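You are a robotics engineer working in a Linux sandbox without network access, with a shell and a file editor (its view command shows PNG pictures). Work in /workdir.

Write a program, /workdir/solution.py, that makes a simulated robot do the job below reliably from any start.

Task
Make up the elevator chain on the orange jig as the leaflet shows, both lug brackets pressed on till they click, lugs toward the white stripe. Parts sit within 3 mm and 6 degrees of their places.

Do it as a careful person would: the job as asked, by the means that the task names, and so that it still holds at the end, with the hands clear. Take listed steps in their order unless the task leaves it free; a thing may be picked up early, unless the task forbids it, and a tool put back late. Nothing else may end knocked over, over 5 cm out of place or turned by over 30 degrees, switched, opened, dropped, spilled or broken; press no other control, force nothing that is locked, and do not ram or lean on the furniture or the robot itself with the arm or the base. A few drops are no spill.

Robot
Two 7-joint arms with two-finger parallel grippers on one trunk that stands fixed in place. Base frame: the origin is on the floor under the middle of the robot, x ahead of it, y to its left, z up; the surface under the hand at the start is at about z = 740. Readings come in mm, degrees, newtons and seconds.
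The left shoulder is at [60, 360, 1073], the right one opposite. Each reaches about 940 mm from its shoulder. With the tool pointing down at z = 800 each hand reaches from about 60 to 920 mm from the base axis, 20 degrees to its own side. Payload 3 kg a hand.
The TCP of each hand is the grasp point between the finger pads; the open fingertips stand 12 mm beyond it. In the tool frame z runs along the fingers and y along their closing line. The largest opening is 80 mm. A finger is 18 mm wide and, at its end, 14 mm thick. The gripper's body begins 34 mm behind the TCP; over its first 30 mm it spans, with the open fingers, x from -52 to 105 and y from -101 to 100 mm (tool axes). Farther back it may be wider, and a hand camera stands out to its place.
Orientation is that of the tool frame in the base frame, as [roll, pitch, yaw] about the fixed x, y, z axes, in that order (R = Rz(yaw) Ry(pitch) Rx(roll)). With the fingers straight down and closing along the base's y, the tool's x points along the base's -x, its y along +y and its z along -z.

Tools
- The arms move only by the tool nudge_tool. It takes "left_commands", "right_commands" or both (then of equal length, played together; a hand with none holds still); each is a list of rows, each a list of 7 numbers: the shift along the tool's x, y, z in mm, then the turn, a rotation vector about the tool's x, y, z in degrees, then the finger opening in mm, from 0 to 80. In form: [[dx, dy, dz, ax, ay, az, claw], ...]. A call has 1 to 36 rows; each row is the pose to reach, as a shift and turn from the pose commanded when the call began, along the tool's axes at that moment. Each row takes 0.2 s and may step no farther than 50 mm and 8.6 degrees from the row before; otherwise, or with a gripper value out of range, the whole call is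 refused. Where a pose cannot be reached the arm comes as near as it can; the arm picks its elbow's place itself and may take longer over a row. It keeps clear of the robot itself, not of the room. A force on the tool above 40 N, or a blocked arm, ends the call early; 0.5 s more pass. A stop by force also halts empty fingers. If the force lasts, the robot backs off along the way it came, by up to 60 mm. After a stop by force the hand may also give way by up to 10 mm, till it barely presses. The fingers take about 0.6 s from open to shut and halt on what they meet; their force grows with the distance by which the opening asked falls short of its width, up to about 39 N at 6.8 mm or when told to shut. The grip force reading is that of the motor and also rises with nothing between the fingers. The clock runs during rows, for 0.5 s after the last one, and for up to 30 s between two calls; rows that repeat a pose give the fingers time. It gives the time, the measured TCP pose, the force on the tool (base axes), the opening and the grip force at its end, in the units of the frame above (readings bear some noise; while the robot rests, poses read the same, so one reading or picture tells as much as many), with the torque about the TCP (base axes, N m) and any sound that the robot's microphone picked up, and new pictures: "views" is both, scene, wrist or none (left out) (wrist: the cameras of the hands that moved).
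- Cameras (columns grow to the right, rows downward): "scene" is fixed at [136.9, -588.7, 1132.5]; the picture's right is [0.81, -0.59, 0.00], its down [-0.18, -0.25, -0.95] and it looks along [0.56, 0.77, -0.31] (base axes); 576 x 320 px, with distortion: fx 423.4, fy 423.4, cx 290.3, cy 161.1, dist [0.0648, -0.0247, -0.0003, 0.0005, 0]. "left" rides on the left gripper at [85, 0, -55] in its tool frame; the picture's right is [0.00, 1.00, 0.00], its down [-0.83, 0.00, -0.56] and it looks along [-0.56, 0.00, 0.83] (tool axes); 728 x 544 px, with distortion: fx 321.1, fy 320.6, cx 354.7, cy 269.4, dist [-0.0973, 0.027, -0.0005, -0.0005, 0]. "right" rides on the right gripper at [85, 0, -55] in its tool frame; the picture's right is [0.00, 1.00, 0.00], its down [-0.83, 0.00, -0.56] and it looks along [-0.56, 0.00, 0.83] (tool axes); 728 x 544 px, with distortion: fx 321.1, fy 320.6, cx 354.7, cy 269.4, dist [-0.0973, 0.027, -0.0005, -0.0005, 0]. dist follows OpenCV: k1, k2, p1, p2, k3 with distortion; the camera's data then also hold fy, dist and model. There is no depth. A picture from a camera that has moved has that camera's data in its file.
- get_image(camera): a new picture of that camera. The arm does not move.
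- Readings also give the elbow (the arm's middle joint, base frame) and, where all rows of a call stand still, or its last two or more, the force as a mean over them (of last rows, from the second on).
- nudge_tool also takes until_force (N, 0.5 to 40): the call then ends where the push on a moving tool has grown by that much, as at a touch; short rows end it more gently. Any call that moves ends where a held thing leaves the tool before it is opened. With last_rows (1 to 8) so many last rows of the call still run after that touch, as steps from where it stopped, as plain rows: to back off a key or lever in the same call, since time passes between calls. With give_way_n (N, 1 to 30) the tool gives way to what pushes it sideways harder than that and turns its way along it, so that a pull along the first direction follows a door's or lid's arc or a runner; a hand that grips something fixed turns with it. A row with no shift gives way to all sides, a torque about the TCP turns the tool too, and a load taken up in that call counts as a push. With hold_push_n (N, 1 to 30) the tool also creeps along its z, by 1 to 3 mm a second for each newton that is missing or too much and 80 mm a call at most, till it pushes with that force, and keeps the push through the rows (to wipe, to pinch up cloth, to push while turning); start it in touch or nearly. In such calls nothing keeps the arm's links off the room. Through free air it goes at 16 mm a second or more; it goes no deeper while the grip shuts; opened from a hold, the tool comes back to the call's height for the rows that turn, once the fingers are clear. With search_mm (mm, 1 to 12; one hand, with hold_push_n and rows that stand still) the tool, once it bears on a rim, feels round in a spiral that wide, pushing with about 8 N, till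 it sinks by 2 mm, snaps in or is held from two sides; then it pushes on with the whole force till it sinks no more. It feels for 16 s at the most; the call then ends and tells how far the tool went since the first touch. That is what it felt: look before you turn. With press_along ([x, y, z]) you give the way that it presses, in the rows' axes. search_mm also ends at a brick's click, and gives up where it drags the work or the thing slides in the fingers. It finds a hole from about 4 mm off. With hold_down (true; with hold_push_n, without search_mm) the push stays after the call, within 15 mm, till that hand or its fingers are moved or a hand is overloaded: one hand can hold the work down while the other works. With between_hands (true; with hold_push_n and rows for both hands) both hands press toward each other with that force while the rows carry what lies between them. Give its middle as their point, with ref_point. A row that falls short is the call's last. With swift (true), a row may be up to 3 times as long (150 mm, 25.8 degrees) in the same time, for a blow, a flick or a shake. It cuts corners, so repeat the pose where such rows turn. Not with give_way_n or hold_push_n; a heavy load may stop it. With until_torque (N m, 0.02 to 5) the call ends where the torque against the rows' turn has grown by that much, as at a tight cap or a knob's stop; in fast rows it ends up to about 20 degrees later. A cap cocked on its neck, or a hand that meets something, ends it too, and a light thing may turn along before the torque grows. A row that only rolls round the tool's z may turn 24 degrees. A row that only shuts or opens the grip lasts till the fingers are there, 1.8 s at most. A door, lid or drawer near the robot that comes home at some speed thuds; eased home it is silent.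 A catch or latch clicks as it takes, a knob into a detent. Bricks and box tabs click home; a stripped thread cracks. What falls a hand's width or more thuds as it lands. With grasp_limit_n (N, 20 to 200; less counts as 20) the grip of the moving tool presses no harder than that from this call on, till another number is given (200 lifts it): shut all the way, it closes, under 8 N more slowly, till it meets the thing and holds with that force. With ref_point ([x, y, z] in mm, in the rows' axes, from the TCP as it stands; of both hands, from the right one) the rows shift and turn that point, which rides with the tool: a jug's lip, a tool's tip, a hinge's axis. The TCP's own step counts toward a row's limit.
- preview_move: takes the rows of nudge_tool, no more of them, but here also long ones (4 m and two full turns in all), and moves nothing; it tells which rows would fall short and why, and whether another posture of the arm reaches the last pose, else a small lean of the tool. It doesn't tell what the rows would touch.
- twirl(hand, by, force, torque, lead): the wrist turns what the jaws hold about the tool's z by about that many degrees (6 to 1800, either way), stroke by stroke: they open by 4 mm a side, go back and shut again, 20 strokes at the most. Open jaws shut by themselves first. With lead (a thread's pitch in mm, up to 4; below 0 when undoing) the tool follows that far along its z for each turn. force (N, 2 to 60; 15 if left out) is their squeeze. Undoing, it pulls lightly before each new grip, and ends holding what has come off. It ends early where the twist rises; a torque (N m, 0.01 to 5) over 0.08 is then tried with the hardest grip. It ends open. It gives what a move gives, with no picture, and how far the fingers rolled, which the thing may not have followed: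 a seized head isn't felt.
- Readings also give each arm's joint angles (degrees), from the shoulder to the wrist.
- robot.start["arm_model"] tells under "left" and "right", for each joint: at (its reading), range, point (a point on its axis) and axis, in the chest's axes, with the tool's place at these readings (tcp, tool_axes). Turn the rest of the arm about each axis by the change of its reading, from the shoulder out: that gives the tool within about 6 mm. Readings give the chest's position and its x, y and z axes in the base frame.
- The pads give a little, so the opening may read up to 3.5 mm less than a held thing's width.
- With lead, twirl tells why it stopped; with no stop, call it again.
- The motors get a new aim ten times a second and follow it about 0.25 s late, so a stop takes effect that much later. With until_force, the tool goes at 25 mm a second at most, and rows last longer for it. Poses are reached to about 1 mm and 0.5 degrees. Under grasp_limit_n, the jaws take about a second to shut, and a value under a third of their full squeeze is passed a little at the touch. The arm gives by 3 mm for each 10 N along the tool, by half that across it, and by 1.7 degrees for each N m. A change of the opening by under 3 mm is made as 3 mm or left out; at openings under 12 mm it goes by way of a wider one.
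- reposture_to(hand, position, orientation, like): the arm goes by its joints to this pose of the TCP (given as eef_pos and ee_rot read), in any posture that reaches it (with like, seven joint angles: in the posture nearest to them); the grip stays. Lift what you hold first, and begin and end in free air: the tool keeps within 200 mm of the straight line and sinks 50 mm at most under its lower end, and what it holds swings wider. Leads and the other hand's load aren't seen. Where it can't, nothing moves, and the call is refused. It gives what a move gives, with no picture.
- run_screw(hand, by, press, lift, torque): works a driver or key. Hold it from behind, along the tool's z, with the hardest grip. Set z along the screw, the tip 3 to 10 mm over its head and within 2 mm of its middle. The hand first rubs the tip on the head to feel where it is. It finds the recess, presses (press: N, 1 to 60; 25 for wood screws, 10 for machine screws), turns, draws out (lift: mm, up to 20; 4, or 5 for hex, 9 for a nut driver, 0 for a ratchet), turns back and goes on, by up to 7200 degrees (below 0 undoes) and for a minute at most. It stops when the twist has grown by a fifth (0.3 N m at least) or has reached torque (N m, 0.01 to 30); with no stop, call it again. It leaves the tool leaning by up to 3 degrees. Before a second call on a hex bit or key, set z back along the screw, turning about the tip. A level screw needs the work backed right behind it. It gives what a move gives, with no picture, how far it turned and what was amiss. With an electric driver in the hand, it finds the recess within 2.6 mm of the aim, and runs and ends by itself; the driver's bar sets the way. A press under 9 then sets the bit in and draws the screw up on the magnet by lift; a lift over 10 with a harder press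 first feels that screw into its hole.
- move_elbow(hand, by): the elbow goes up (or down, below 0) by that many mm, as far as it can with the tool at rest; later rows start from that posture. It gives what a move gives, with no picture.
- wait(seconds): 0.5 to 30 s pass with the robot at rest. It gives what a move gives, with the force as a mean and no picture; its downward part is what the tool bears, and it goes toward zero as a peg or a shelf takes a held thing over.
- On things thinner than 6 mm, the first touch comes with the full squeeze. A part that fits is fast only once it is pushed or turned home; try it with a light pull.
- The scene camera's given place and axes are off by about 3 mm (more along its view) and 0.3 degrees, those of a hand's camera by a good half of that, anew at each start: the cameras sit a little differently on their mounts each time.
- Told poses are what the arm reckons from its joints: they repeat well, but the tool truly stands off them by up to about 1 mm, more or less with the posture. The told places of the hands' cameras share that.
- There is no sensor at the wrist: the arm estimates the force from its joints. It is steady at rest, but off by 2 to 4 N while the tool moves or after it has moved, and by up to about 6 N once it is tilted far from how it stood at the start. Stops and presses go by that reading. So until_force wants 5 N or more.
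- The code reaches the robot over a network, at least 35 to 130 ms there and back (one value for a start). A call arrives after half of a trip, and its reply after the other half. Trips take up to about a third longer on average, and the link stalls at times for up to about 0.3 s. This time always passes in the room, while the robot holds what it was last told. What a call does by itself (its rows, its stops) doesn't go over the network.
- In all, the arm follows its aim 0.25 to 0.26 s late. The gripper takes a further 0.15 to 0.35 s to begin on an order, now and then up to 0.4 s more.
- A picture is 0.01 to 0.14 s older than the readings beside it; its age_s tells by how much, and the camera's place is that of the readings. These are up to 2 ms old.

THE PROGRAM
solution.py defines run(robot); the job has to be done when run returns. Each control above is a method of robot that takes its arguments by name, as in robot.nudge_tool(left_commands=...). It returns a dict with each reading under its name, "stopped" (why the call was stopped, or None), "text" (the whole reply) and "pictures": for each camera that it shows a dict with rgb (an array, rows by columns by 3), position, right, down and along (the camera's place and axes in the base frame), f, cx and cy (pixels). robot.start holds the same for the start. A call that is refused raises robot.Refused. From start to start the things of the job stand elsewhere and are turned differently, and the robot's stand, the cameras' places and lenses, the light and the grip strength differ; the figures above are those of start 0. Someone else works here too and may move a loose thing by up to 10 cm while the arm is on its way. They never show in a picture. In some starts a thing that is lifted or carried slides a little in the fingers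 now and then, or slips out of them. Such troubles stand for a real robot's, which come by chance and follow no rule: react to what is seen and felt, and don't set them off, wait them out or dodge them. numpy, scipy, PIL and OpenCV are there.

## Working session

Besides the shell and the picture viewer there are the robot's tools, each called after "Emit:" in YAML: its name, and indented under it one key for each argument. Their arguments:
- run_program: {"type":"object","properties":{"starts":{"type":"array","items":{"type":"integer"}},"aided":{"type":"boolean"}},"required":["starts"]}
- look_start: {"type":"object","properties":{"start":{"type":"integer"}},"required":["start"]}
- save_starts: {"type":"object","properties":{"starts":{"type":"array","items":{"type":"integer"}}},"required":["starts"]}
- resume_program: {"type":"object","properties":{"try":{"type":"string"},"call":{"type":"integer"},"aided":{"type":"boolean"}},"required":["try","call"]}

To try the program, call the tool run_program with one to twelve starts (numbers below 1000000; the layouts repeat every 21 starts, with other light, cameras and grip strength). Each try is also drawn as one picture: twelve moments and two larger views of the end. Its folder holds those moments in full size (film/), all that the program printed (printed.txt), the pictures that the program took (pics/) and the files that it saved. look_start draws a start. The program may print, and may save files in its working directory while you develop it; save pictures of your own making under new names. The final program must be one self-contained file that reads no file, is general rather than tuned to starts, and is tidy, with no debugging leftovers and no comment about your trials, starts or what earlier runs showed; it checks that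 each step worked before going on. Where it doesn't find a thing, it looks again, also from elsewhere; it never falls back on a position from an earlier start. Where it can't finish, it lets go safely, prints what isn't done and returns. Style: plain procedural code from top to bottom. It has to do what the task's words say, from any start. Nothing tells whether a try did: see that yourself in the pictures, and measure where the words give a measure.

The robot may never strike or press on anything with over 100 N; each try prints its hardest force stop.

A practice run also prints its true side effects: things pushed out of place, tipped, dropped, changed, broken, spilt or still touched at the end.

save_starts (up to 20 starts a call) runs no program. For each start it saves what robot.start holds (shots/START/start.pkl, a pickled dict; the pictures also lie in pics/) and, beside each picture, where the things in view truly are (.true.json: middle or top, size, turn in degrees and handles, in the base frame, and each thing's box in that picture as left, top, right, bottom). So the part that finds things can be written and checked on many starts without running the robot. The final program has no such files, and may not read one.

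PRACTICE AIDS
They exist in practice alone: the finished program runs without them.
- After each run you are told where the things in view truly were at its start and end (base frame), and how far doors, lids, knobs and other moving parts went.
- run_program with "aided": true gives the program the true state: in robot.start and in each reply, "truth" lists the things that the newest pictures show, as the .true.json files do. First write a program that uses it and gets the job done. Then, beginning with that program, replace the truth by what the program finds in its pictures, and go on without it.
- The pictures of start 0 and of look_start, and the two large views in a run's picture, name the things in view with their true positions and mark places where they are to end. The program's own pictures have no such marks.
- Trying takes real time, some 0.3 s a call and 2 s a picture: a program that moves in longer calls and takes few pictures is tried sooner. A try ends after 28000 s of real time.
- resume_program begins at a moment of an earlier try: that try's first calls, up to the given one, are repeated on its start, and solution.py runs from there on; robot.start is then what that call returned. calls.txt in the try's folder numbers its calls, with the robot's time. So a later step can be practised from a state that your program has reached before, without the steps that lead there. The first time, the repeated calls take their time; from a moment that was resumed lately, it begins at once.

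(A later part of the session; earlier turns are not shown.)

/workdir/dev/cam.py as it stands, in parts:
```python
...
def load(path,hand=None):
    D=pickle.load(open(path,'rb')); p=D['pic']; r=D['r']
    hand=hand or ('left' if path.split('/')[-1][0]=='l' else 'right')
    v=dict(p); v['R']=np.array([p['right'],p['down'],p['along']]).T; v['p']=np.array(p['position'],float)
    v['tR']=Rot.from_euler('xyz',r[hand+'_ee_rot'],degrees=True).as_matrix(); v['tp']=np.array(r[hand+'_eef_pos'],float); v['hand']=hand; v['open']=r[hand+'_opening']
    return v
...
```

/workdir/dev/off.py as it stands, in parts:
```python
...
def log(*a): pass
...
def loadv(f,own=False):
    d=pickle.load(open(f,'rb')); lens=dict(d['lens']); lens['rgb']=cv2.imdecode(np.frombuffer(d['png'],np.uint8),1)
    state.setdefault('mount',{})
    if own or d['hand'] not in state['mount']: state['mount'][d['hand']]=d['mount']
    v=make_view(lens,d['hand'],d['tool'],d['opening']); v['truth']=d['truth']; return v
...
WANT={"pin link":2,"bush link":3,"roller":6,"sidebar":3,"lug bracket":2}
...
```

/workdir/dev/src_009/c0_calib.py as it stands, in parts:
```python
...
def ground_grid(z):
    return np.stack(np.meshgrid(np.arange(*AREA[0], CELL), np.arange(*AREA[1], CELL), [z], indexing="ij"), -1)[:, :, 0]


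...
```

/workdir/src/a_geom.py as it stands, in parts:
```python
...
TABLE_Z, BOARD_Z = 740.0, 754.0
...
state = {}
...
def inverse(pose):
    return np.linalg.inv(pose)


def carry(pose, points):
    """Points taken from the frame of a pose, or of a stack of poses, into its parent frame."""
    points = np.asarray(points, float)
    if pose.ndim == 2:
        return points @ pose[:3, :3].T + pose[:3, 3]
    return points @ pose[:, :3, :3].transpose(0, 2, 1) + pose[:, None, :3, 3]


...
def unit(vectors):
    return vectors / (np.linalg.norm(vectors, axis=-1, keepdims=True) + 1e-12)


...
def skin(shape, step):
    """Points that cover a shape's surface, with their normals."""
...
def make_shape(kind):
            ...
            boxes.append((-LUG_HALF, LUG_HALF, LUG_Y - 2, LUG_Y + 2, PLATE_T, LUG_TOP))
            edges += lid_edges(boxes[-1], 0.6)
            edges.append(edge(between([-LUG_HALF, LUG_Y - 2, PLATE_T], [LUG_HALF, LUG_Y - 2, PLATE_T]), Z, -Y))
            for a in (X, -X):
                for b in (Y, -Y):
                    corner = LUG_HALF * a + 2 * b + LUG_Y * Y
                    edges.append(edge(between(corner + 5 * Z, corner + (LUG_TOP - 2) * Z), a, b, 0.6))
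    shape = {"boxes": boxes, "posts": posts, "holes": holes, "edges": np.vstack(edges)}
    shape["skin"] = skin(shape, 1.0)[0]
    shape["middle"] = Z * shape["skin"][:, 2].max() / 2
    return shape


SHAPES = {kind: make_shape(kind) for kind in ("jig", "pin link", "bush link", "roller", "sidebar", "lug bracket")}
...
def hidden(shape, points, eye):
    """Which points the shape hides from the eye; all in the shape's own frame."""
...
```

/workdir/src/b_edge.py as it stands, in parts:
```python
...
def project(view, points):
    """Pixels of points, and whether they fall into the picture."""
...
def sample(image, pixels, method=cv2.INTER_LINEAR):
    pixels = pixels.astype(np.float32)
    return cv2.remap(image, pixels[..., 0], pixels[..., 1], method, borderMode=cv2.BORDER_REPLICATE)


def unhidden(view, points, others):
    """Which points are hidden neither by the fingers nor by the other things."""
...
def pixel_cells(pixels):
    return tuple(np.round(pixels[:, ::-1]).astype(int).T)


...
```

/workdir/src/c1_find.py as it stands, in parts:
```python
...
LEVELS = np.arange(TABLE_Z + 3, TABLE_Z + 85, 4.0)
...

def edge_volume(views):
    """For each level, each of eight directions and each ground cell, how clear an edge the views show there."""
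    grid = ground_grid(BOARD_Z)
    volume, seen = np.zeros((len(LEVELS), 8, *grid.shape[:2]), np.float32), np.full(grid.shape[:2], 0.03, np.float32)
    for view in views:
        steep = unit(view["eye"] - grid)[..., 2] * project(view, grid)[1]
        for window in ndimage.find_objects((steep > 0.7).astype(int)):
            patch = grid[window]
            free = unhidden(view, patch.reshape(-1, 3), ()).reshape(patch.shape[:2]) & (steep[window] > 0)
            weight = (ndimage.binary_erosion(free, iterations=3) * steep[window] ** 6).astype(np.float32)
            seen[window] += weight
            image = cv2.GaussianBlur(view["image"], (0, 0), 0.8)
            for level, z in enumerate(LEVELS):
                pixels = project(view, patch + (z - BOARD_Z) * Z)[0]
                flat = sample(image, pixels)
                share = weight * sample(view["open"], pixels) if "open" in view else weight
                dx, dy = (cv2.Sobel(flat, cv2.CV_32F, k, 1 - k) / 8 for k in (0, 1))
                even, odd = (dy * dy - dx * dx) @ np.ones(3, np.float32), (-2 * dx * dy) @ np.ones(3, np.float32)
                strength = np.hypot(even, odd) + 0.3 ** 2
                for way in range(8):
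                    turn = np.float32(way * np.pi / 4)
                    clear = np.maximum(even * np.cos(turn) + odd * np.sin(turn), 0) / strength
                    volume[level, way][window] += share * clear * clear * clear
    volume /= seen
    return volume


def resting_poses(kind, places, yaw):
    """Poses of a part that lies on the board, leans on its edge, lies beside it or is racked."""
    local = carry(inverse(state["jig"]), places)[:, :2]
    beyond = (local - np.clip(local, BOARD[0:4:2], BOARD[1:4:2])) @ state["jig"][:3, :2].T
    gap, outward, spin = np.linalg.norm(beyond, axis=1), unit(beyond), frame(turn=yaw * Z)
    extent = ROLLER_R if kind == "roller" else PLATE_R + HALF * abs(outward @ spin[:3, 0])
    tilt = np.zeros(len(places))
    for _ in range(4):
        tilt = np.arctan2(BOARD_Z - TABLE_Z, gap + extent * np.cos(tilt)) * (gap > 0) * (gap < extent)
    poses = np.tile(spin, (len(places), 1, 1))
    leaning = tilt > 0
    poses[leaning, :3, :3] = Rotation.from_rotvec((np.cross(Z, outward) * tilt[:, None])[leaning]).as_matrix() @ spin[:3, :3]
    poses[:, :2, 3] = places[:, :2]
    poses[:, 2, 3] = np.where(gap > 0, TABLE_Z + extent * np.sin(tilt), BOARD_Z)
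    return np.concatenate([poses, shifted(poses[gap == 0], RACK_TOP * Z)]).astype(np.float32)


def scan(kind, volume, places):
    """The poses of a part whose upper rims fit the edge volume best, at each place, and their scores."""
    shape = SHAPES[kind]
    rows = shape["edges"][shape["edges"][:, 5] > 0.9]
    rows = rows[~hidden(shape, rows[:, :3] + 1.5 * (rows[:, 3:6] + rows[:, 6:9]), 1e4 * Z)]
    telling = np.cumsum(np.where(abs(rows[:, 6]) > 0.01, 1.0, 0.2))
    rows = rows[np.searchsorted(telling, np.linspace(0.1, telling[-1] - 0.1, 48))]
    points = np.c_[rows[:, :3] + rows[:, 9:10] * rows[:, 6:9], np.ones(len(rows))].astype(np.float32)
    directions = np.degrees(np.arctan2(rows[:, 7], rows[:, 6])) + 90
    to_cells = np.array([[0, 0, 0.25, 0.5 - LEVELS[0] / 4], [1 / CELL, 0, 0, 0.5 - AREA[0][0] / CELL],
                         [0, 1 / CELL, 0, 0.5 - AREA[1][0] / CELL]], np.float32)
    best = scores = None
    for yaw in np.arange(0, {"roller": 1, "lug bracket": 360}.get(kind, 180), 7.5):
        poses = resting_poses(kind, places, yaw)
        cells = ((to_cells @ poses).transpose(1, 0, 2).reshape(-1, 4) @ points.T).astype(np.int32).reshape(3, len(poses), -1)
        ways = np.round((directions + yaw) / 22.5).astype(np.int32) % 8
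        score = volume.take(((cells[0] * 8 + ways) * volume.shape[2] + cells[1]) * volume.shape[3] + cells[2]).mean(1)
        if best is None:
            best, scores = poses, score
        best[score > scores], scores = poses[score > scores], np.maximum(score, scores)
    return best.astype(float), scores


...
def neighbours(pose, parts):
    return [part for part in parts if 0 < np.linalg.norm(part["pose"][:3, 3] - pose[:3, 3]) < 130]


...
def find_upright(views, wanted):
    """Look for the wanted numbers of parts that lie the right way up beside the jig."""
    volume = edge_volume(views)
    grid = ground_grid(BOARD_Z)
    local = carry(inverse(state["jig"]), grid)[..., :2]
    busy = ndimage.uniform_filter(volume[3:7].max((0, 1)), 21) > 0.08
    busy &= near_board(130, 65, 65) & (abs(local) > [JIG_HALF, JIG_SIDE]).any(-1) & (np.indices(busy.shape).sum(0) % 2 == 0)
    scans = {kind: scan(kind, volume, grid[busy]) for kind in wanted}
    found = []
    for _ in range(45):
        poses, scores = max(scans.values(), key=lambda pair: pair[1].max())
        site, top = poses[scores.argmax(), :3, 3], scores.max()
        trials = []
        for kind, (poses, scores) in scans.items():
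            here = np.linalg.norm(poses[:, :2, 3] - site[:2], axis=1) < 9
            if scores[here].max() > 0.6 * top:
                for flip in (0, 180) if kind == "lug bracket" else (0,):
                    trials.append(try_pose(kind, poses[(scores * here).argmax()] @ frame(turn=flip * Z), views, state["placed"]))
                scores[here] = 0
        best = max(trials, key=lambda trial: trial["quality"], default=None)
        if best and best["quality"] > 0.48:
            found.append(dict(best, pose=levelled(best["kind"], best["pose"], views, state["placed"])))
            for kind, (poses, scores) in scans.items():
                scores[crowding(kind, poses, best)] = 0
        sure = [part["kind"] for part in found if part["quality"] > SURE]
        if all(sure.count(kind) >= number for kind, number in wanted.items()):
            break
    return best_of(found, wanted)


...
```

```bash
cd /workdir && cp -r src dev/src_011 && python3 - <<'EOF'
p='src/c1_find.py'; s=open(p).read()
a=s.index("def edge_volume"); b=s.index("def resting_poses")
s=s[:a]+'''def hues(colours):
    """Two measures of colour and a less telling one of brightness."""
    return np.log(colours + 1e-3) @ np.array([[10, -5, 1], [0, 10, 1], [-10, -5, 1]], np.float32)


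def hues_on(part, views):
    """The hues that the views show on the faces of a part."""
    shape, found = SHAPES[part["kind"]], [np.zeros((0, 3))]
    points, normals = shape["faces"]
    for view in views:
        eye = carry(inverse(part["pose"]), view["eye"])
        facing = (unit(eye - points) * normals).sum(1) > 0.5
        shown = carry(part["pose"], points[facing & ~hidden(shape, points + 0.5 * normals, eye)])
        pixels, inside = project(view, shown)
        inside &= unhidden(view, shown, neighbours(part["pose"], state["placed"]))
        found.append(hues(view["image"][pixel_cells(pixels[inside])]))
    return np.vstack(found)


def likeness(kind, found):
    return np.exp(-np.square(found - state["hues"][kind]) @ np.ones(3, np.float32))


def edge_volume(views, kind=None):
    """For each level, each of eight directions and each ground cell, how clear an edge the views show
    there, from 0 to 255; and in a ninth place how like that of a kind of part the colour is."""
    grid = ground_grid(BOARD_Z)
    volume, seen, windows = np.zeros((len(LEVELS), 9, *grid.shape[:2]), np.uint8), np.full(grid.shape[:2], 0.03, np.float32), []
    for view in views:
        steep = unit(view["eye"] - grid)[..., 2] * project(view, grid)[1]
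        for window in ndimage.find_objects((steep > 0.7).astype(int)):
            free = unhidden(view, grid[window].reshape(-1, 3), ()).reshape(steep[window].shape) & (steep[window] > 0)
            weight = (ndimage.binary_erosion(free, iterations=3) * steep[window] ** 6).astype(np.float32)
            seen[window] += weight
            windows.append((view, window, weight))
    for view, window, weight in windows:
        image, weight = cv2.GaussianBlur(view["image"], (0, 0), 0.8), 255 * weight / seen[window]
        for level, z in enumerate(LEVELS):
            pixels = project(view, grid[window] + (z - BOARD_Z) * Z)[0]
            flat = sample(image, pixels)
            share = weight * sample(view["open"], pixels) if "open" in view else weight
            dx, dy = (cv2.Sobel(flat, cv2.CV_32F, k, 1 - k) / 8 for k in (0, 1))
            even, odd = (dy * dy - dx * dx) @ np.ones(3, np.float32), (-2 * dx * dy) @ np.ones(3, np.float32)
            strength = np.hypot(even, odd) + 0.3 ** 2
            for way in range(8):
                turn = np.float32(way * np.pi / 4)
                clear = np.maximum(even * np.cos(turn) + odd * np.sin(turn), 0) / strength
                volume[level, way][window] += (share * clear * clear * clear).astype(np.uint8)
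            if kind:
                volume[level, 8][window] += (weight * likeness(kind, hues(flat))).astype(np.uint8)
    return volume


'''+s[b:]
s=s.replace("((cells[0] * 8 + ways)","((cells[0] * 9 + ways)")
s=s.replace("busy = ndimage.uniform_filter(volume[3:7].max((0, 1)), 21) > 0.08","busy = ndimage.uniform_filter(volume[3:7, :8].max((0, 1)) / 255, 21) > 0.08")
open(p,'w').write(s)
p='src/a_geom.py'; s=open(p).read()
s=s.replace('''    shape["skin"] = skin(shape, 1.0)[0]
''','''    shape["skin"], normals = skin(shape, 1.0)
    shape["faces"] = shape["skin"][::23], normals[::23]
''')
open(p,'w').write(s)
EOF
cat > dev/t_hue.py <<'EOF'
exec(open('/workdir/dev/off.py').read())
for r in sys.argv[1:]:
    c=pickle.load(open(f'runs/{r}/c00.pkl','rb')); state.update(mount=c['mount'],jig=c['jig'],placed=[])
    V=[loadv(f'runs/{r}/v{i:03d}.pkl') for i in range(9)]; out=[]
    for k in WANT:
        H=np.vstack([hues_on(p,[v for v in V if unit(v['eye']-p['pose'][:3,3])[2]>.65]) for p in c['loose'] if p['kind']==k]); m=np.median(H,0); state['hues']={k:m}
        out.append(f"{k[:3]} {m.round(1)} {likeness(k,H).mean():.2f}")
    v=V[3]; P=np.array([[720,c['jig'][1,3]+y,754] for y in range(-50,150,10)]); J=P+[45,0,16]
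    print(r,' '.join(out),'board',np.median(hues(v['image'][pixel_cells(project(v,P)[0].clip(0,540))]),0).round(1))
EOF
OMP_NUM_THREADS=1 python3 dev/t_hue.py 011_start{21,22,23,25,28,29,30,32}
```

```text
011_start21 pin [-0.3 -0.   6.9] 0.84 bus [-0.1 -0.2  6.4] 0.65 rol [-0.   0.   7.4] 0.75 sid [-0.2 -0.2  6.6] 0.80 lug [3.3 1.1 7.2] 0.83 board [2.  0.4 7.3]
011_start22 pin [ 0.2 -0.   7.4] 0.82 bus [ 0.4 -0.2  6.6] 0.60 rol [0.3 0.  7.6] 0.67 sid [ 0.1 -0.2  6.5] 0.82 lug [3.8 1.1 7.4] 0.80 board [2.5 0.4 7.7]
011_start23 pin [ 0.2 -0.   7.3] 0.86 bus [ 0.4 -0.1  6.6] 0.70 rol [0.4 0.1 7.7] 0.70 sid [ 0.2 -0.1  6.5] 0.82 lug [3.8 1.2 7.3] 0.82 board [2.5 0.4 7.7]
011_start25 pin [-0.2 -0.   7. ] 0.87 bus [ 0.  -0.2  6.2] 0.64 rol [0.1 0.  7.4] 0.68 sid [-0.1 -0.1  6.4] 0.79 lug [3.4 1.1 7.1] 0.81 board [2.1 0.4 7.2]
011_start28 pin [-0.2  0.   7.1] 0.84 bus [ 0.  -0.1  6.4] 0.67 rol [0.  0.1 7.5] 0.64 sid [-0.4 -0.2  6.5] 0.81 lug [3.  1.1 7.2] 0.84 board [2.1 0.5 7.4]
011_start29 pin [-0.1 -0.   7. ] 0.88 bus [ 0.1 -0.2  6.4] 0.64 rol [0.4 0.  7.3] 0.68 sid [ 0.3 -0.2  6.3] 0.82 lug [3.9 1.1 7.2] 0.83 board [2.2 0.4 7.6]
011_start30 pin [0.  0.  7.3] 0.83 bus [ 0.3 -0.1  6.6] 0.62 rol [0.2 0.1 7.6] 0.66 sid [ 0.1 -0.1  6.6] 0.82 lug [3.8 1.1 7.5] 0.83 board [2.3 0.5 7.7]
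011_start32 pin [-0.  0.  7.] 0.86 bus [ 0.1 -0.2  6.1] 0.70 rol [0.3 0.1 7.4] 0.73 sid [ 0.1 -0.1  6.5] 0.82 lug [3.7 1.2 7.2] 0.81 board [2.3 0.5 7.2]
```

```bash
cd /workdir; ls; wc -l src/*.py dev/*.py; cat build.sh; cat src/a_geom.py
```

```text
build.sh
dev
pics
runs
shots
solution.py
src
start0
tab.py
   259 src/a_geom.py
   143 src/b_edge.py
    65 src/c0_calib.py
   245 src/c1_find.py
   256 src/c2_plan.py
   176 src/d_move.py
   338 src/e_job.py
    55 dev/ba.py
    25 dev/base.py
    25 dev/cam.py
    15 dev/crops.py
    63 dev/dims.py
    19 dev/drop.py
    36 dev/exp1.py
    13 dev/exp2.py
    93 dev/fit0.py
    11 dev/moves.py
    46 dev/off.py
    32 dev/rec.py
    11 dev/sheet.py
    16 dev/stats.py
    13 dev/t_busy.py
     7 dev/t_cal.py
    33 dev/t_cham.py
    11 dev/t_crop.py
    19 dev/t_dbg.py
    14 dev/t_find.py
     8 dev/t_first.py
    45 dev/t_hand.py
    16 dev/t_hand2.py
     9 dev/t_hue.py
     7 dev/t_leaf.py
    14 dev/t_miss.py
    12 dev/t_mos.py
    29 dev/t_plan.py
     8 dev/t_prof.py
    17 dev/t_regrasp.py
    19 dev/t_seat.py
     5 dev/t_sheet.py
    25 dev/t_tumble.py
    11 dev/t_zoom.py
  2264 total
#!/bin/bash
cd /workdir
if [ "$1" = final ]; then cat src/[a-z]*.py | grep -v '  #D$' > solution.py; else cat src/[a-z]*.py dev/rec.py $1 > solution.py; fi
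python3 -c "import ast;ast.parse(open('solution.py').read())" && wc -l solution.py
"""Make up the elevator chain on the orange jig.

Parts are found and measured by fitting their outlines to the hand cameras' pictures.
Poses are 4 x 4 matrices in the base frame; lengths are in mm and angles in degrees.
A part's own frame sits in the middle of its underside, with x along it and z up.
"""
from contextlib import suppress
from functools import cache

import cv2
import numpy as np
from scipy import ndimage
from scipy.spatial.transform import Rotation

# The parts' sizes.
PITCH = 63.5
HALF = PITCH / 2
PLATE_R, PLATE_T = 14.55, 4.0
PIN_R, PIN_TOP = 4.6, 37.8
BUSH_R, BUSH_BORE, BUSH_TOP = 7.45, 4.9, 26.7
ROLLER_R, ROLLER_BORE, ROLLER_TOP = 19.6, 8.0, 18.0
LUG_HALF, LUG_Y, LUG_TOP = 21.8, 12.55, 29.5
JIG_HALF, JIG_SIDE, JIG_FLOOR, JIG_TOP, PEG_TOP = 185.0, 28.2, 12.0, 15.8, 26.7
POCKET_HALF, RAIL_HALF, RAIL_Y, RAIL_TOP, STRIPE_Y, STRIPE_TOP = 47.0, 21.8, 19.45, 15.2, 23.15, 16.3
BAR_BORE, LUG_BORE, PLATE_BEVEL = 8.15, 5.1, 1.35
BOARD = (-360.0, 360.0, -205.0, 105.0, -14.0, 0.0)
RACK_TOP = 12.0

# The robot.
SIDE = {"left": 1, "right": -1}
TABLE_Z, BOARD_Z = 740.0, 754.0
AREA, CELL = ((440.0, 1080.0), (-640.0, 720.0)), 2.0
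TIP, FULL_STRETCH = 12.0, 719.0
X, Y, Z = np.eye(3)

state = {}


class Setback(Exception):
    """A step went wrong, so the parts have to be looked for again."""


class Stuck(Exception):
    """The job can't be finished."""


# ---------------------------------------------------------------- geometry

def frame(position=(0, 0, 0), turn=(0, 0, 0)):
    pose = np.eye(4)
    pose[:3, :3] = Rotation.from_rotvec(turn, degrees=True).as_matrix()
    pose[:3, 3] = position
    return pose


def inverse(pose):
    return np.linalg.inv(pose)


def carry(pose, points):
    """Points taken from the frame of a pose, or of a stack of poses, into its parent frame."""
    points = np.asarray(points, float)
    if pose.ndim == 2:
        return points @ pose[:3, :3].T + pose[:3, 3]
    return points @ pose[:, :3, :3].transpose(0, 2, 1) + pose[:, None, :3, 3]


def shifted(pose, shift):
    return frame(shift) @ pose


def turn_of(pose):
    return Rotation.from_matrix(pose[..., :3, :3]).as_rotvec(degrees=True)


def unit(vectors):
    return vectors / (np.linalg.norm(vectors, axis=-1, keepdims=True) + 1e-12)


def wrap(angle):
    return (angle + 180) % 360 - 180


def yaw_of(pose):
    return np.degrees(np.arctan2(pose[..., 1, 0], pose[..., 0, 0]))


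def tilt_of(pose):
    return np.degrees(np.arccos(np.clip(pose[..., 2, 2], -1, 1)))


def tool_pose(position, yaw=0.0, lean=0.0):
    """Fingers down; at yaw 0 the camera looks ahead, and a lean raises its gaze."""
    return frame(position, yaw * Z) @ frame(turn=(180 - lean) * Y)


# ---------------------------------------------------------------- shapes of the things
# An edge sample is a row of: the bevel's centre (3), the normals of the two faces that
# meet there (3 + 3), the bevel's radius, and whether it also shows as a crease.

def edge(corners, first, second, bevel=0.0, crease=1.0):
    corners, first, second = np.broadcast_arrays(corners, first, second)
    extra = np.tile([bevel, crease], (len(corners), 1))
    return np.hstack([corners - bevel * (first + second), first, second, extra])


def between(start, end, step=2.5):
    count = max(2, int(np.linalg.norm(np.subtract(end, start)) / step))
    return np.linspace(start, end, 2 * count + 1)[1::2]


def spokes(radius, start=0, end=360, step=1.8):
    angles = np.radians(between([start], [end], np.degrees(step / radius)))
    return np.cos(angles) * X + np.sin(angles) * Y


def ring_edges(x, radius, z, up, outward=1, bevel=0.0):
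    ways = spokes(radius)
    return edge(radius * ways + [x, 0, z], up * Z, outward * ways, bevel)


def post_edges(x, radius, bottom, top):
    """The top rim, the foot and the flanks of an upright cylinder."""
    axis = between([x, 0, bottom + 1], [x, 0, top - 1.5])
    flanks = [edge(axis + radius * (a + b), a, b, radius, 0.0) for a in (X, -X) for b in (Y, -Y)]
    return flanks + [ring_edges(x, radius, top, 1), ring_edges(x, radius, bottom, 1 if bottom else -1)]


def plate_edges():
    rows = []
    for z, up in ((0, -Z), (PLATE_T, Z)):
        for side in (-1, 1):
            ways = side * spokes(PLATE_R, -90, 90, 2.5)
            rows.append(edge(PLATE_R * ways + [side * HALF, 0, z], up, ways, PLATE_BEVEL))
            flank = between([-HALF, side * PLATE_R, z], [HALF, side * PLATE_R, z])
            rows.append(edge(flank, up, side * Y, PLATE_BEVEL))
    return rows


def lid_edges(box, bevel=0.0):
    """The four edges round the top of a box."""
    x0, x1, y0, y1, _, z = box
    sides = [((x0, y0), (x1, y0), -Y), ((x0, y1), (x1, y1), Y), ((x0, y0), (x0, y1), -X), ((x1, y0), (x1, y1), X)]
    return [edge(between([*a, z], [*b, z], 3.0), Z, way, bevel) for a, b, way in sides]


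def skin(shape, step):
    """Points that cover a shape's surface, with their normals."""
    rows = []
    for x0, x1, y0, y1, z0, z1 in shape["boxes"]:
        spans = [np.linspace(a, b, int((b - a) / step) + 2) for a, b in ((x0, x1), (y0, y1), (z0, z1))]
        for axis in range(3):
            for end, way in ((0, -1), (-1, 1)):
                face = [span[[end]] if k == axis else span for k, span in enumerate(spans)]
                points = np.stack(np.meshgrid(*face), -1).reshape(-1, 3)
                rows.append(np.hstack([points, np.tile(way * np.eye(3)[axis], (len(points), 1))]))
    for x, radius, z0, z1 in shape["posts"]:
        ways = spokes(radius, step=step)
        rows += [np.hstack([radius * ways + [x, 0, z], ways]) for z in np.linspace(z0, z1, int((z1 - z0) / step) + 2)]
        for r in np.arange(radius, 0.3, -step):
            ways = spokes(r, step=step)
            rows += [np.hstack([r * ways + [x, 0, z], 0 * ways + up]) for z, up in ((z0, -Z), (z1, Z))]
    rows = np.vstack(rows)
    for x, radius in shape["holes"]:
        rows = rows[np.hypot(rows[:, 0] - x, rows[:, 1]) > radius]
    return rows[:, :3], rows[:, 3:]


def make_shape(kind):
    """Boxes, upright posts and through holes that make up a thing, and its edges."""
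    boxes, posts, holes, edges = [], [], [], []
    if kind == "jig":
        inner, outer = PITCH - POCKET_HALF, PITCH + POCKET_HALF
        boxes = [(a, b, -JIG_SIDE, STRIPE_Y, 0, JIG_TOP) for a, b in ((-JIG_HALF, -outer), (-inner, inner), (outer, JIG_HALF))]
        boxes += [(x - RAIL_HALF, x + RAIL_HALF, y - 4, y + 4, 0, RAIL_TOP) for x in (-PITCH, PITCH) for y in (-RAIL_Y, RAIL_Y)]
        edges = [row for box in boxes for row in lid_edges(box) if row[0, 1] < STRIPE_Y - 1]
        boxes += [(-JIG_HALF, JIG_HALF, STRIPE_Y, JIG_SIDE, 0, STRIPE_TOP), (-JIG_HALF, JIG_HALF, -JIG_SIDE, JIG_SIDE, 0, JIG_FLOOR)]
        edges += lid_edges(boxes[-2])[:2]
        for x in (-5 * HALF, 5 * HALF):
            posts.append((x, PIN_R, JIG_TOP, PEG_TOP))
            edges += post_edges(x, PIN_R, JIG_TOP, PEG_TOP)
    elif kind == "roller":
        posts, holes = [(0, ROLLER_R, 0, ROLLER_TOP)], [(0, ROLLER_BORE)]
        edges = post_edges(0, ROLLER_R, 0, ROLLER_TOP)
        edges += [ring_edges(0, ROLLER_BORE, z, up, -1) for z, up in ((0, -1), (ROLLER_TOP, 1))]
    else:
        boxes, edges = [(-HALF, HALF, -PLATE_R, PLATE_R, 0, PLATE_T)], plate_edges()
        radius, top, bore = {"pin link": (PIN_R, PIN_TOP, 0), "bush link": (BUSH_R, BUSH_TOP, BUSH_BORE),
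                             "sidebar": (0, PLATE_T, BAR_BORE), "lug bracket": (0, PLATE_T, LUG_BORE)}[kind]
        for x in (-HALF, HALF):
            posts.append((x, PLATE_R, 0, PLATE_T))
            if radius:
                posts.append((x, radius, PLATE_T, top))
                edges += post_edges(x, radius, PLATE_T, top)
            if bore:
                holes.append((x, bore))
                edges += [ring_edges(x, bore, z, up, -1, 0.5) for z, up in ((0, -1), (top, 1))]
        if kind == "lug bracket":
            boxes.append((-LUG_HALF, LUG_HALF, LUG_Y - 2, LUG_Y + 2, PLATE_T, LUG_TOP))
            edges += lid_edges(boxes[-1], 0.6)
            edges.append(edge(between([-LUG_HALF, LUG_Y - 2, PLATE_T], [LUG_HALF, LUG_Y - 2, PLATE_T]), Z, -Y))
            for a in (X, -X):
                for b in (Y, -Y):
                    corner = LUG_HALF * a + 2 * b + LUG_Y * Y
                    edges.append(edge(between(corner + 5 * Z, corner + (LUG_TOP - 2) * Z), a, b, 0.6))
    shape = {"boxes": boxes, "posts": posts, "holes": holes, "edges": np.vstack(edges)}
    shape["skin"], normals = skin(shape, 1.0)
    shape["faces"] = shape["skin"][::23], normals[::23]
    shape["middle"] = Z * shape["skin"][:, 2].max() / 2
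    return shape


SHAPES = {kind: make_shape(kind) for kind in ("jig", "pin link", "bush link", "roller", "sidebar", "lug bracket")}


def finger_boxes(opening):
    """The two fingers as boxes in the tool frame."""
    steps = [(9, 0, 14, -6, TIP), (10, 9, 19, -13, -6), (11, 11, 23, -20, -13), (11, 11, 27, -34, -20)]
    return [(-w, w, *sorted((side * (opening / 2 + a), side * (opening / 2 + b))), z0, z1)
            for w, a, b, z0, z1 in steps for side in (-1, 1)]


HAND_BOXES = [(-24, 24, -102, 102, -100, -34), (-53, -24, -17, 17, -82, -42), (72, 110, -15, 15, -84, -45), (24, 72, -6, 6, -98, -66)]


def block(boxes):
    return {"boxes": boxes, "posts": [], "holes": []}


def hidden(shape, points, eye):
    """Which points the shape hides from the eye; all in the shape's own frame."""
    ways = unit(eye - points)
    ways[np.abs(ways) < 1e-9] = 1e-9

    def slab(low, high, axis):
        a, b = (low - points[:, axis]) / ways[:, axis], (high - points[:, axis]) / ways[:, axis]
        return np.minimum(a, b), np.maximum(a, b)

    def off_axis(x, along):
        return np.hypot(points[:, 0] + along * ways[:, 0] - x, points[:, 1] + along * ways[:, 1])

    def solid(enter, leave):
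        blocked = leave > enter
        for x, radius in shape["holes"]:
            blocked &= np.maximum(off_axis(x, enter), off_axis(x, leave)) > radius
        return blocked

    result = np.zeros(len(points), bool)
    for x, radius, z0, z1 in shape["posts"]:
        enter, leave = slab(z0, z1, 2)
        enter = np.maximum(enter, 0)
        nearest = ((x - points[:, 0]) * ways[:, 0] - points[:, 1] * ways[:, 1]) / (ways[:, 0] ** 2 + ways[:, 1] ** 2)
        result |= solid(enter, leave) & (off_axis(x, np.clip(nearest, enter, leave)) < radius)
    for box in shape["boxes"]:
        (a0, a1), (b0, b1), (c0, c1) = (slab(box[2 * axis], box[2 * axis + 1], axis) for axis in range(3))
        result |= solid(np.maximum(np.maximum(a0, b0), np.maximum(c0, 0)), np.minimum(np.minimum(a1, b1), c1))
    return result
```

```bash
cd /workdir; cat src/b_edge.py src/c0_calib.py
```

```text
# ---------------------------------------------------------------- pictures and edge fitting

def aim_view(view):
    """Set a view's camera pose from its tool pose and the hand's camera mount."""
    view["camera"] = view["tool"] @ state["mount"][view["hand"]]
    view["eye"] = view["camera"][:3, 3]
    view["to_camera"] = inverse(view["camera"])
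    return view


def make_view(picture, hand, tool, opening):
    return aim_view({"lens": picture, "hand": hand, "tool": tool, "held": [], "fingers": block(finger_boxes(opening + 3) + finger_boxes(opening)[:2]),
                     "image": cv2.GaussianBlur(np.sqrt(picture["rgb"].astype(np.float32) + 15), (0, 0), 0.7)})


def project(view, points):
    """Pixels of points, and whether they fall into the picture."""
    lens = view["lens"]
    local = carry(view["to_camera"], points)
    depth = np.maximum(local[..., 2], 1.0)
    x, y = np.clip(local[..., 0] / depth, -2, 2), np.clip(local[..., 1] / depth, -2, 2)
    k1, k2, p1, p2, k3 = lens["dist"]
    r2 = x * x + y * y
    gain = 1 + r2 * (k1 + r2 * (k2 + r2 * k3))
    u = lens["f"] * (x * gain + 2 * p1 * x * y + p2 * (r2 + 2 * x * x)) + lens["cx"]
    v = lens["fy"] * (y * gain + p1 * (r2 + 2 * y * y) + 2 * p2 * x * y) + lens["cy"]
    rows, columns = lens["rgb"].shape[:2]
    return np.stack([u, v], -1), (local[..., 2] > 20) & (u > 4) & (u < columns - 5) & (v > 4) & (v < rows - 32)


def sample(image, pixels, method=cv2.INTER_LINEAR):
    pixels = pixels.astype(np.float32)
    return cv2.remap(image, pixels[..., 0], pixels[..., 1], method, borderMode=cv2.BORDER_REPLICATE)


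def unhidden(view, points, others):
    """Which points are hidden neither by the fingers nor by the other things."""
    free = np.ones(len(points), bool)
    for shape, pose in [(view["fingers"], view["tool"])] + [(SHAPES[o["kind"]], o["pose"]) for o in [*others, *view["held"]]]:
        back = inverse(pose)
        free &= ~hidden(shape, carry(back, points), carry(back, view["eye"]))
    return free


def edges_seen(shape, eye):
    """The points of a shape's edges that show to an eye, points just outside them, and the edges' directions."""
    rows = shape["edges"]
    centre, first, second, bevel, crease = rows[:, :3], rows[:, 3:6], rows[:, 6:9], rows[:, 9:10], rows[:, 10]
    sight = eye - centre
    a, b = (first * sight).sum(1, keepdims=True), (second * sight).sum(1, keepdims=True)
    contour = a * b < 0
    outward = unit(np.where(contour, abs(b) * first + abs(a) * second, first + second))
    points = centre + bevel * outward
    probes = points + 0.75 * outward
    keep = np.flatnonzero(contour[:, 0] | ((a[:, 0] > 0) & (crease > 0)))
    keep = keep[~hidden(shape, probes[keep], eye)]
    return points[keep], probes[keep], np.cross(first[keep], second[keep])


def outline(view, kind, pose, others=()):
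    """The points of a thing's edges that a view shows, and the edges' directions there."""
    points, probes, tangents = edges_seen(SHAPES[kind], carry(inverse(pose), view["eye"]))
    points = carry(pose, points)
    pixels, shown = project(view, points)
    shown &= unhidden(view, carry(pose, probes), others)
    if "open" in view:
        shown[shown] = view["open"][pixel_cells(pixels[shown])] > 0
    return points[shown], tangents[shown] @ pose[:3, :3].T


def pixel_cells(pixels):
    return tuple(np.round(pixels[:, ::-1]).astype(int).T)


def blind_to(view, things):
    """The view with the edges of known things masked out."""
    mask = np.ones(view["image"].shape[:2], np.float32)
    for thing in things:
        mask[pixel_cells(project(view, outline(view, thing["kind"], thing["pose"])[0])[0])] = 0
    return dict(view, open=cv2.erode(mask, np.ones((5, 5))))


def match_edges(view, points, tangents, reach, slide=0):
    """For each edge point, the offset in pixels to the picture's edge, that edge's weight, and the
    offset's gradient with respect to the point. The outline may first slide as a whole to its best fit."""
    across = unit(np.cross(tangents, view["eye"] - points))
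    pixels, ahead, aside = project(view, np.stack([points, points + 0.1 * tangents, points + 0.1 * across]))[0]
    along = unit(ahead - pixels)
    normal = np.stack([-along[:, 1], along[:, 0]], -1)
    gradient = across * 10 * ((aside - pixels) * normal).sum(1, keepdims=True)
    steps = np.arange(-reach - slide - 1, reach + slide + 1.01, 0.5)
    comb = pixels[:, None] + normal[:, None] * steps[:, None]
    profile = sum(sample(view["image"], comb + k * along[:, None], cv2.INTER_CUBIC) for k in (-1, 0, 1)) / 3
    slope = np.linalg.norm(profile[:, 2:] - profile[:, :-2], axis=2)
    before, at, after, steps = slope[:, :-2], slope[:, 1:-1], slope[:, 2:], steps[2:-2]
    shifts = np.mgrid[-slide:slide + 1, -slide:slide + 1].reshape(2, -1)
    expected = normal @ shifts[:, np.hypot(*shifts) <= slide]
    support = np.sqrt(np.take_along_axis(at, np.round(2 * (expected - steps[0])).astype(int), 1))
    expected = expected[:, [support.sum(0).argmax()]]
    merit = np.where((at >= before) & (at >= after), np.sqrt(at), 0) * np.exp(-((steps - expected) / reach) ** 2)
    best = np.arange(len(points)), merit.argmax(1)
    before, at, after = before[best], at[best], after[best]
    offset = steps[best[1]] + 0.25 * np.clip((before - after) / np.minimum(before - 2 * at + after, -1e-9), -1, 1)
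    return offset, (merit[best] > 0) * at ** 2 / (at ** 2 + 0.25 ** 2), gradient


def motion_columns(gradient, points, pose):
    """How edge offsets change with a shift and a turn of the points in the axes of a pose."""
    return np.hstack([gradient @ pose[:3, :3], np.radians(np.cross(points - pose[:3, 3], gradient) @ pose[:3, :3])])


def robust_solve(columns, offsets, weights, scale, stiffness, strain):
    """The least squares step that shrugs off outliers, with springs toward the first guess."""
    step = np.zeros(columns.shape[1])
    for _ in range(4):
        trust = 0.5 * weights / (1 + ((offsets - columns @ step) / scale) ** 2)
        step = np.linalg.solve((columns.T * trust) @ columns + np.diag(stiffness), columns.T @ (trust * offsets) - stiffness * strain)
    return step


def fit(kind, guess, views, spread, others=(), slide=0, reaches=(5, 4, 3, 2, 2)):
    """Refine a pose; spread is how far off the guess may be, along and about the thing's own axes.
    Gives the pose, the share of its outline that the pictures bear out, and the outline's length."""
    middle = frame(SHAPES[kind]["middle"])
    start = pose = guess @ middle
    quality = count = 0
    for reach in reaches:
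        found = []
        for view in views:
            points, tangents = outline(view, kind, pose @ inverse(middle), others)
            if len(points) > 10:
                offsets, weights, gradient = match_edges(view, points, tangents, reach, 0 if count else slide)
                found.append((motion_columns(gradient, points, pose), offsets, weights))
        if not found:
            return guess, 0.0, 0
        columns, offsets, weights = (np.concatenate(part) for part in zip(*found))
        moved = inverse(start) @ pose
        step = robust_solve(columns, offsets, weights, 0.35 * reach, 1 / np.square(spread), np.r_[moved[:3, 3], turn_of(moved)])
        pose = pose @ frame(step[:3], step[3:])
        quality, count = np.mean(weights * np.exp(-(offsets - columns @ step) ** 2 / 1.2)), len(offsets)
    return pose @ inverse(middle), quality, count


# ---------------------------------------------------------------- the jig and the camera mounts

def ground_grid(z):
    return np.stack(np.meshgrid(np.arange(*AREA[0], CELL), np.arange(*AREA[1], CELL), [z], indexing="ij"), -1)[:, :, 0]


def mosaic(views, grid):
    """The logarithms of the colours that the views show at the points of a grid."""
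    total, seen = np.zeros(grid.shape), np.full(grid.shape, 1e-9)
    for view in views:
        pixels, inside = project(view, grid)
        inside &= unhidden(view, grid.reshape(-1, 3), ()).reshape(inside.shape)
        weight = (inside * unit(view["eye"] - grid)[..., 2] ** 8)[..., None]
        total += weight * np.log(sample(view["lens"]["rgb"], pixels) + 8.0)
        seen += weight
    return total / seen


def largest_patch(mask):
    labels = ndimage.label(mask)[0]
    return mask & (labels == np.bincount(labels[mask], minlength=1).argmax())


def spot_jig(views):
    """The jig's rough pose from the reddest patch in the pictures, its y toward the white stripe."""
    grid = ground_grid(BOARD_Z + JIG_TOP)
    colours = mosaic(views, grid)
    redness = ndimage.median_filter(colours[..., 0] - colours[..., 1], 3)
    patch = largest_patch(ndimage.binary_opening(redness > np.mean(np.percentile(redness, [90, 99])), iterations=2))
    centre, size, yaw = cv2.minAreaRect(grid[patch][:, :2].astype(np.float32))
    if abs(max(size) - 2 * JIG_HALF) > 30 or min(size) > 2 * JIG_SIDE + 15:
        return None
    poses = [frame([*centre, BOARD_Z], (yaw + 90 * (size[0] < size[1]) + flip) * Z) for flip in (0, 180)]
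    stripe = between([-150, JIG_SIDE, 0], [150, JIG_SIDE, 0])
    cells = [np.round((carry(pose, stripe)[:, :2] - grid[0, 0, :2]) / CELL).astype(int).T for pose in poses]
    return poses[np.argmax([np.mean(colours[..., 2][tuple(cell)]) for cell in cells])] @ frame(2.5 * Y)


def calibrate(views, jig):
    """Fit the jig's pose and both camera mounts to pictures of the jig. Gives the pose and the fit's quality."""
    hands = list(SIDE)
    stiffness = 1 / np.square(np.r_[10, 10, 0.1, 0.02, 0.02, 2, [3, 3, 3, 0.3, 0.3, 0.3] * 2, [0.2, 0.2, 0.2, 0.03, 0.03, 0.03] * len(views)])
    total = np.zeros(len(stiffness))
    for reach, slide in ((4, 16), (3, 6), (3, 0), (2, 0), (2, 0)):
        found = []
        for number, view in enumerate(views):
            points, tangents = outline(aim_view(view), "jig", jig)
            if len(points) > 150:
                offsets, weights, gradient = match_edges(view, points, tangents, reach, slide)
                columns = np.zeros((len(points), len(total)))
                columns[:, :6] = motion_columns(gradient, points, jig)
                for first in (6 + 6 * hands.index(view["hand"]), 18 + 6 * number):
                    columns[:, first:first + 6] = -motion_columns(gradient, points, view["camera"])
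                found.append((columns, offsets, weights))
        columns, offsets, weights = (np.concatenate(part) for part in zip(*found))
        step = robust_solve(columns, offsets, weights, 0.35 * reach, stiffness, total)
        total[:18] += step[:18]
        jig = jig @ frame(step[:3], step[3:6])
        for hand, change in zip(hands, step[6:18].reshape(2, 6)):
            state["mount"][hand] = state["mount"][hand] @ frame(change[:3], change[3:])
    for view in views:
        aim_view(view)
    return jig, np.mean(weights * np.exp(-(offsets - columns @ step) ** 2 / 1.2))
```

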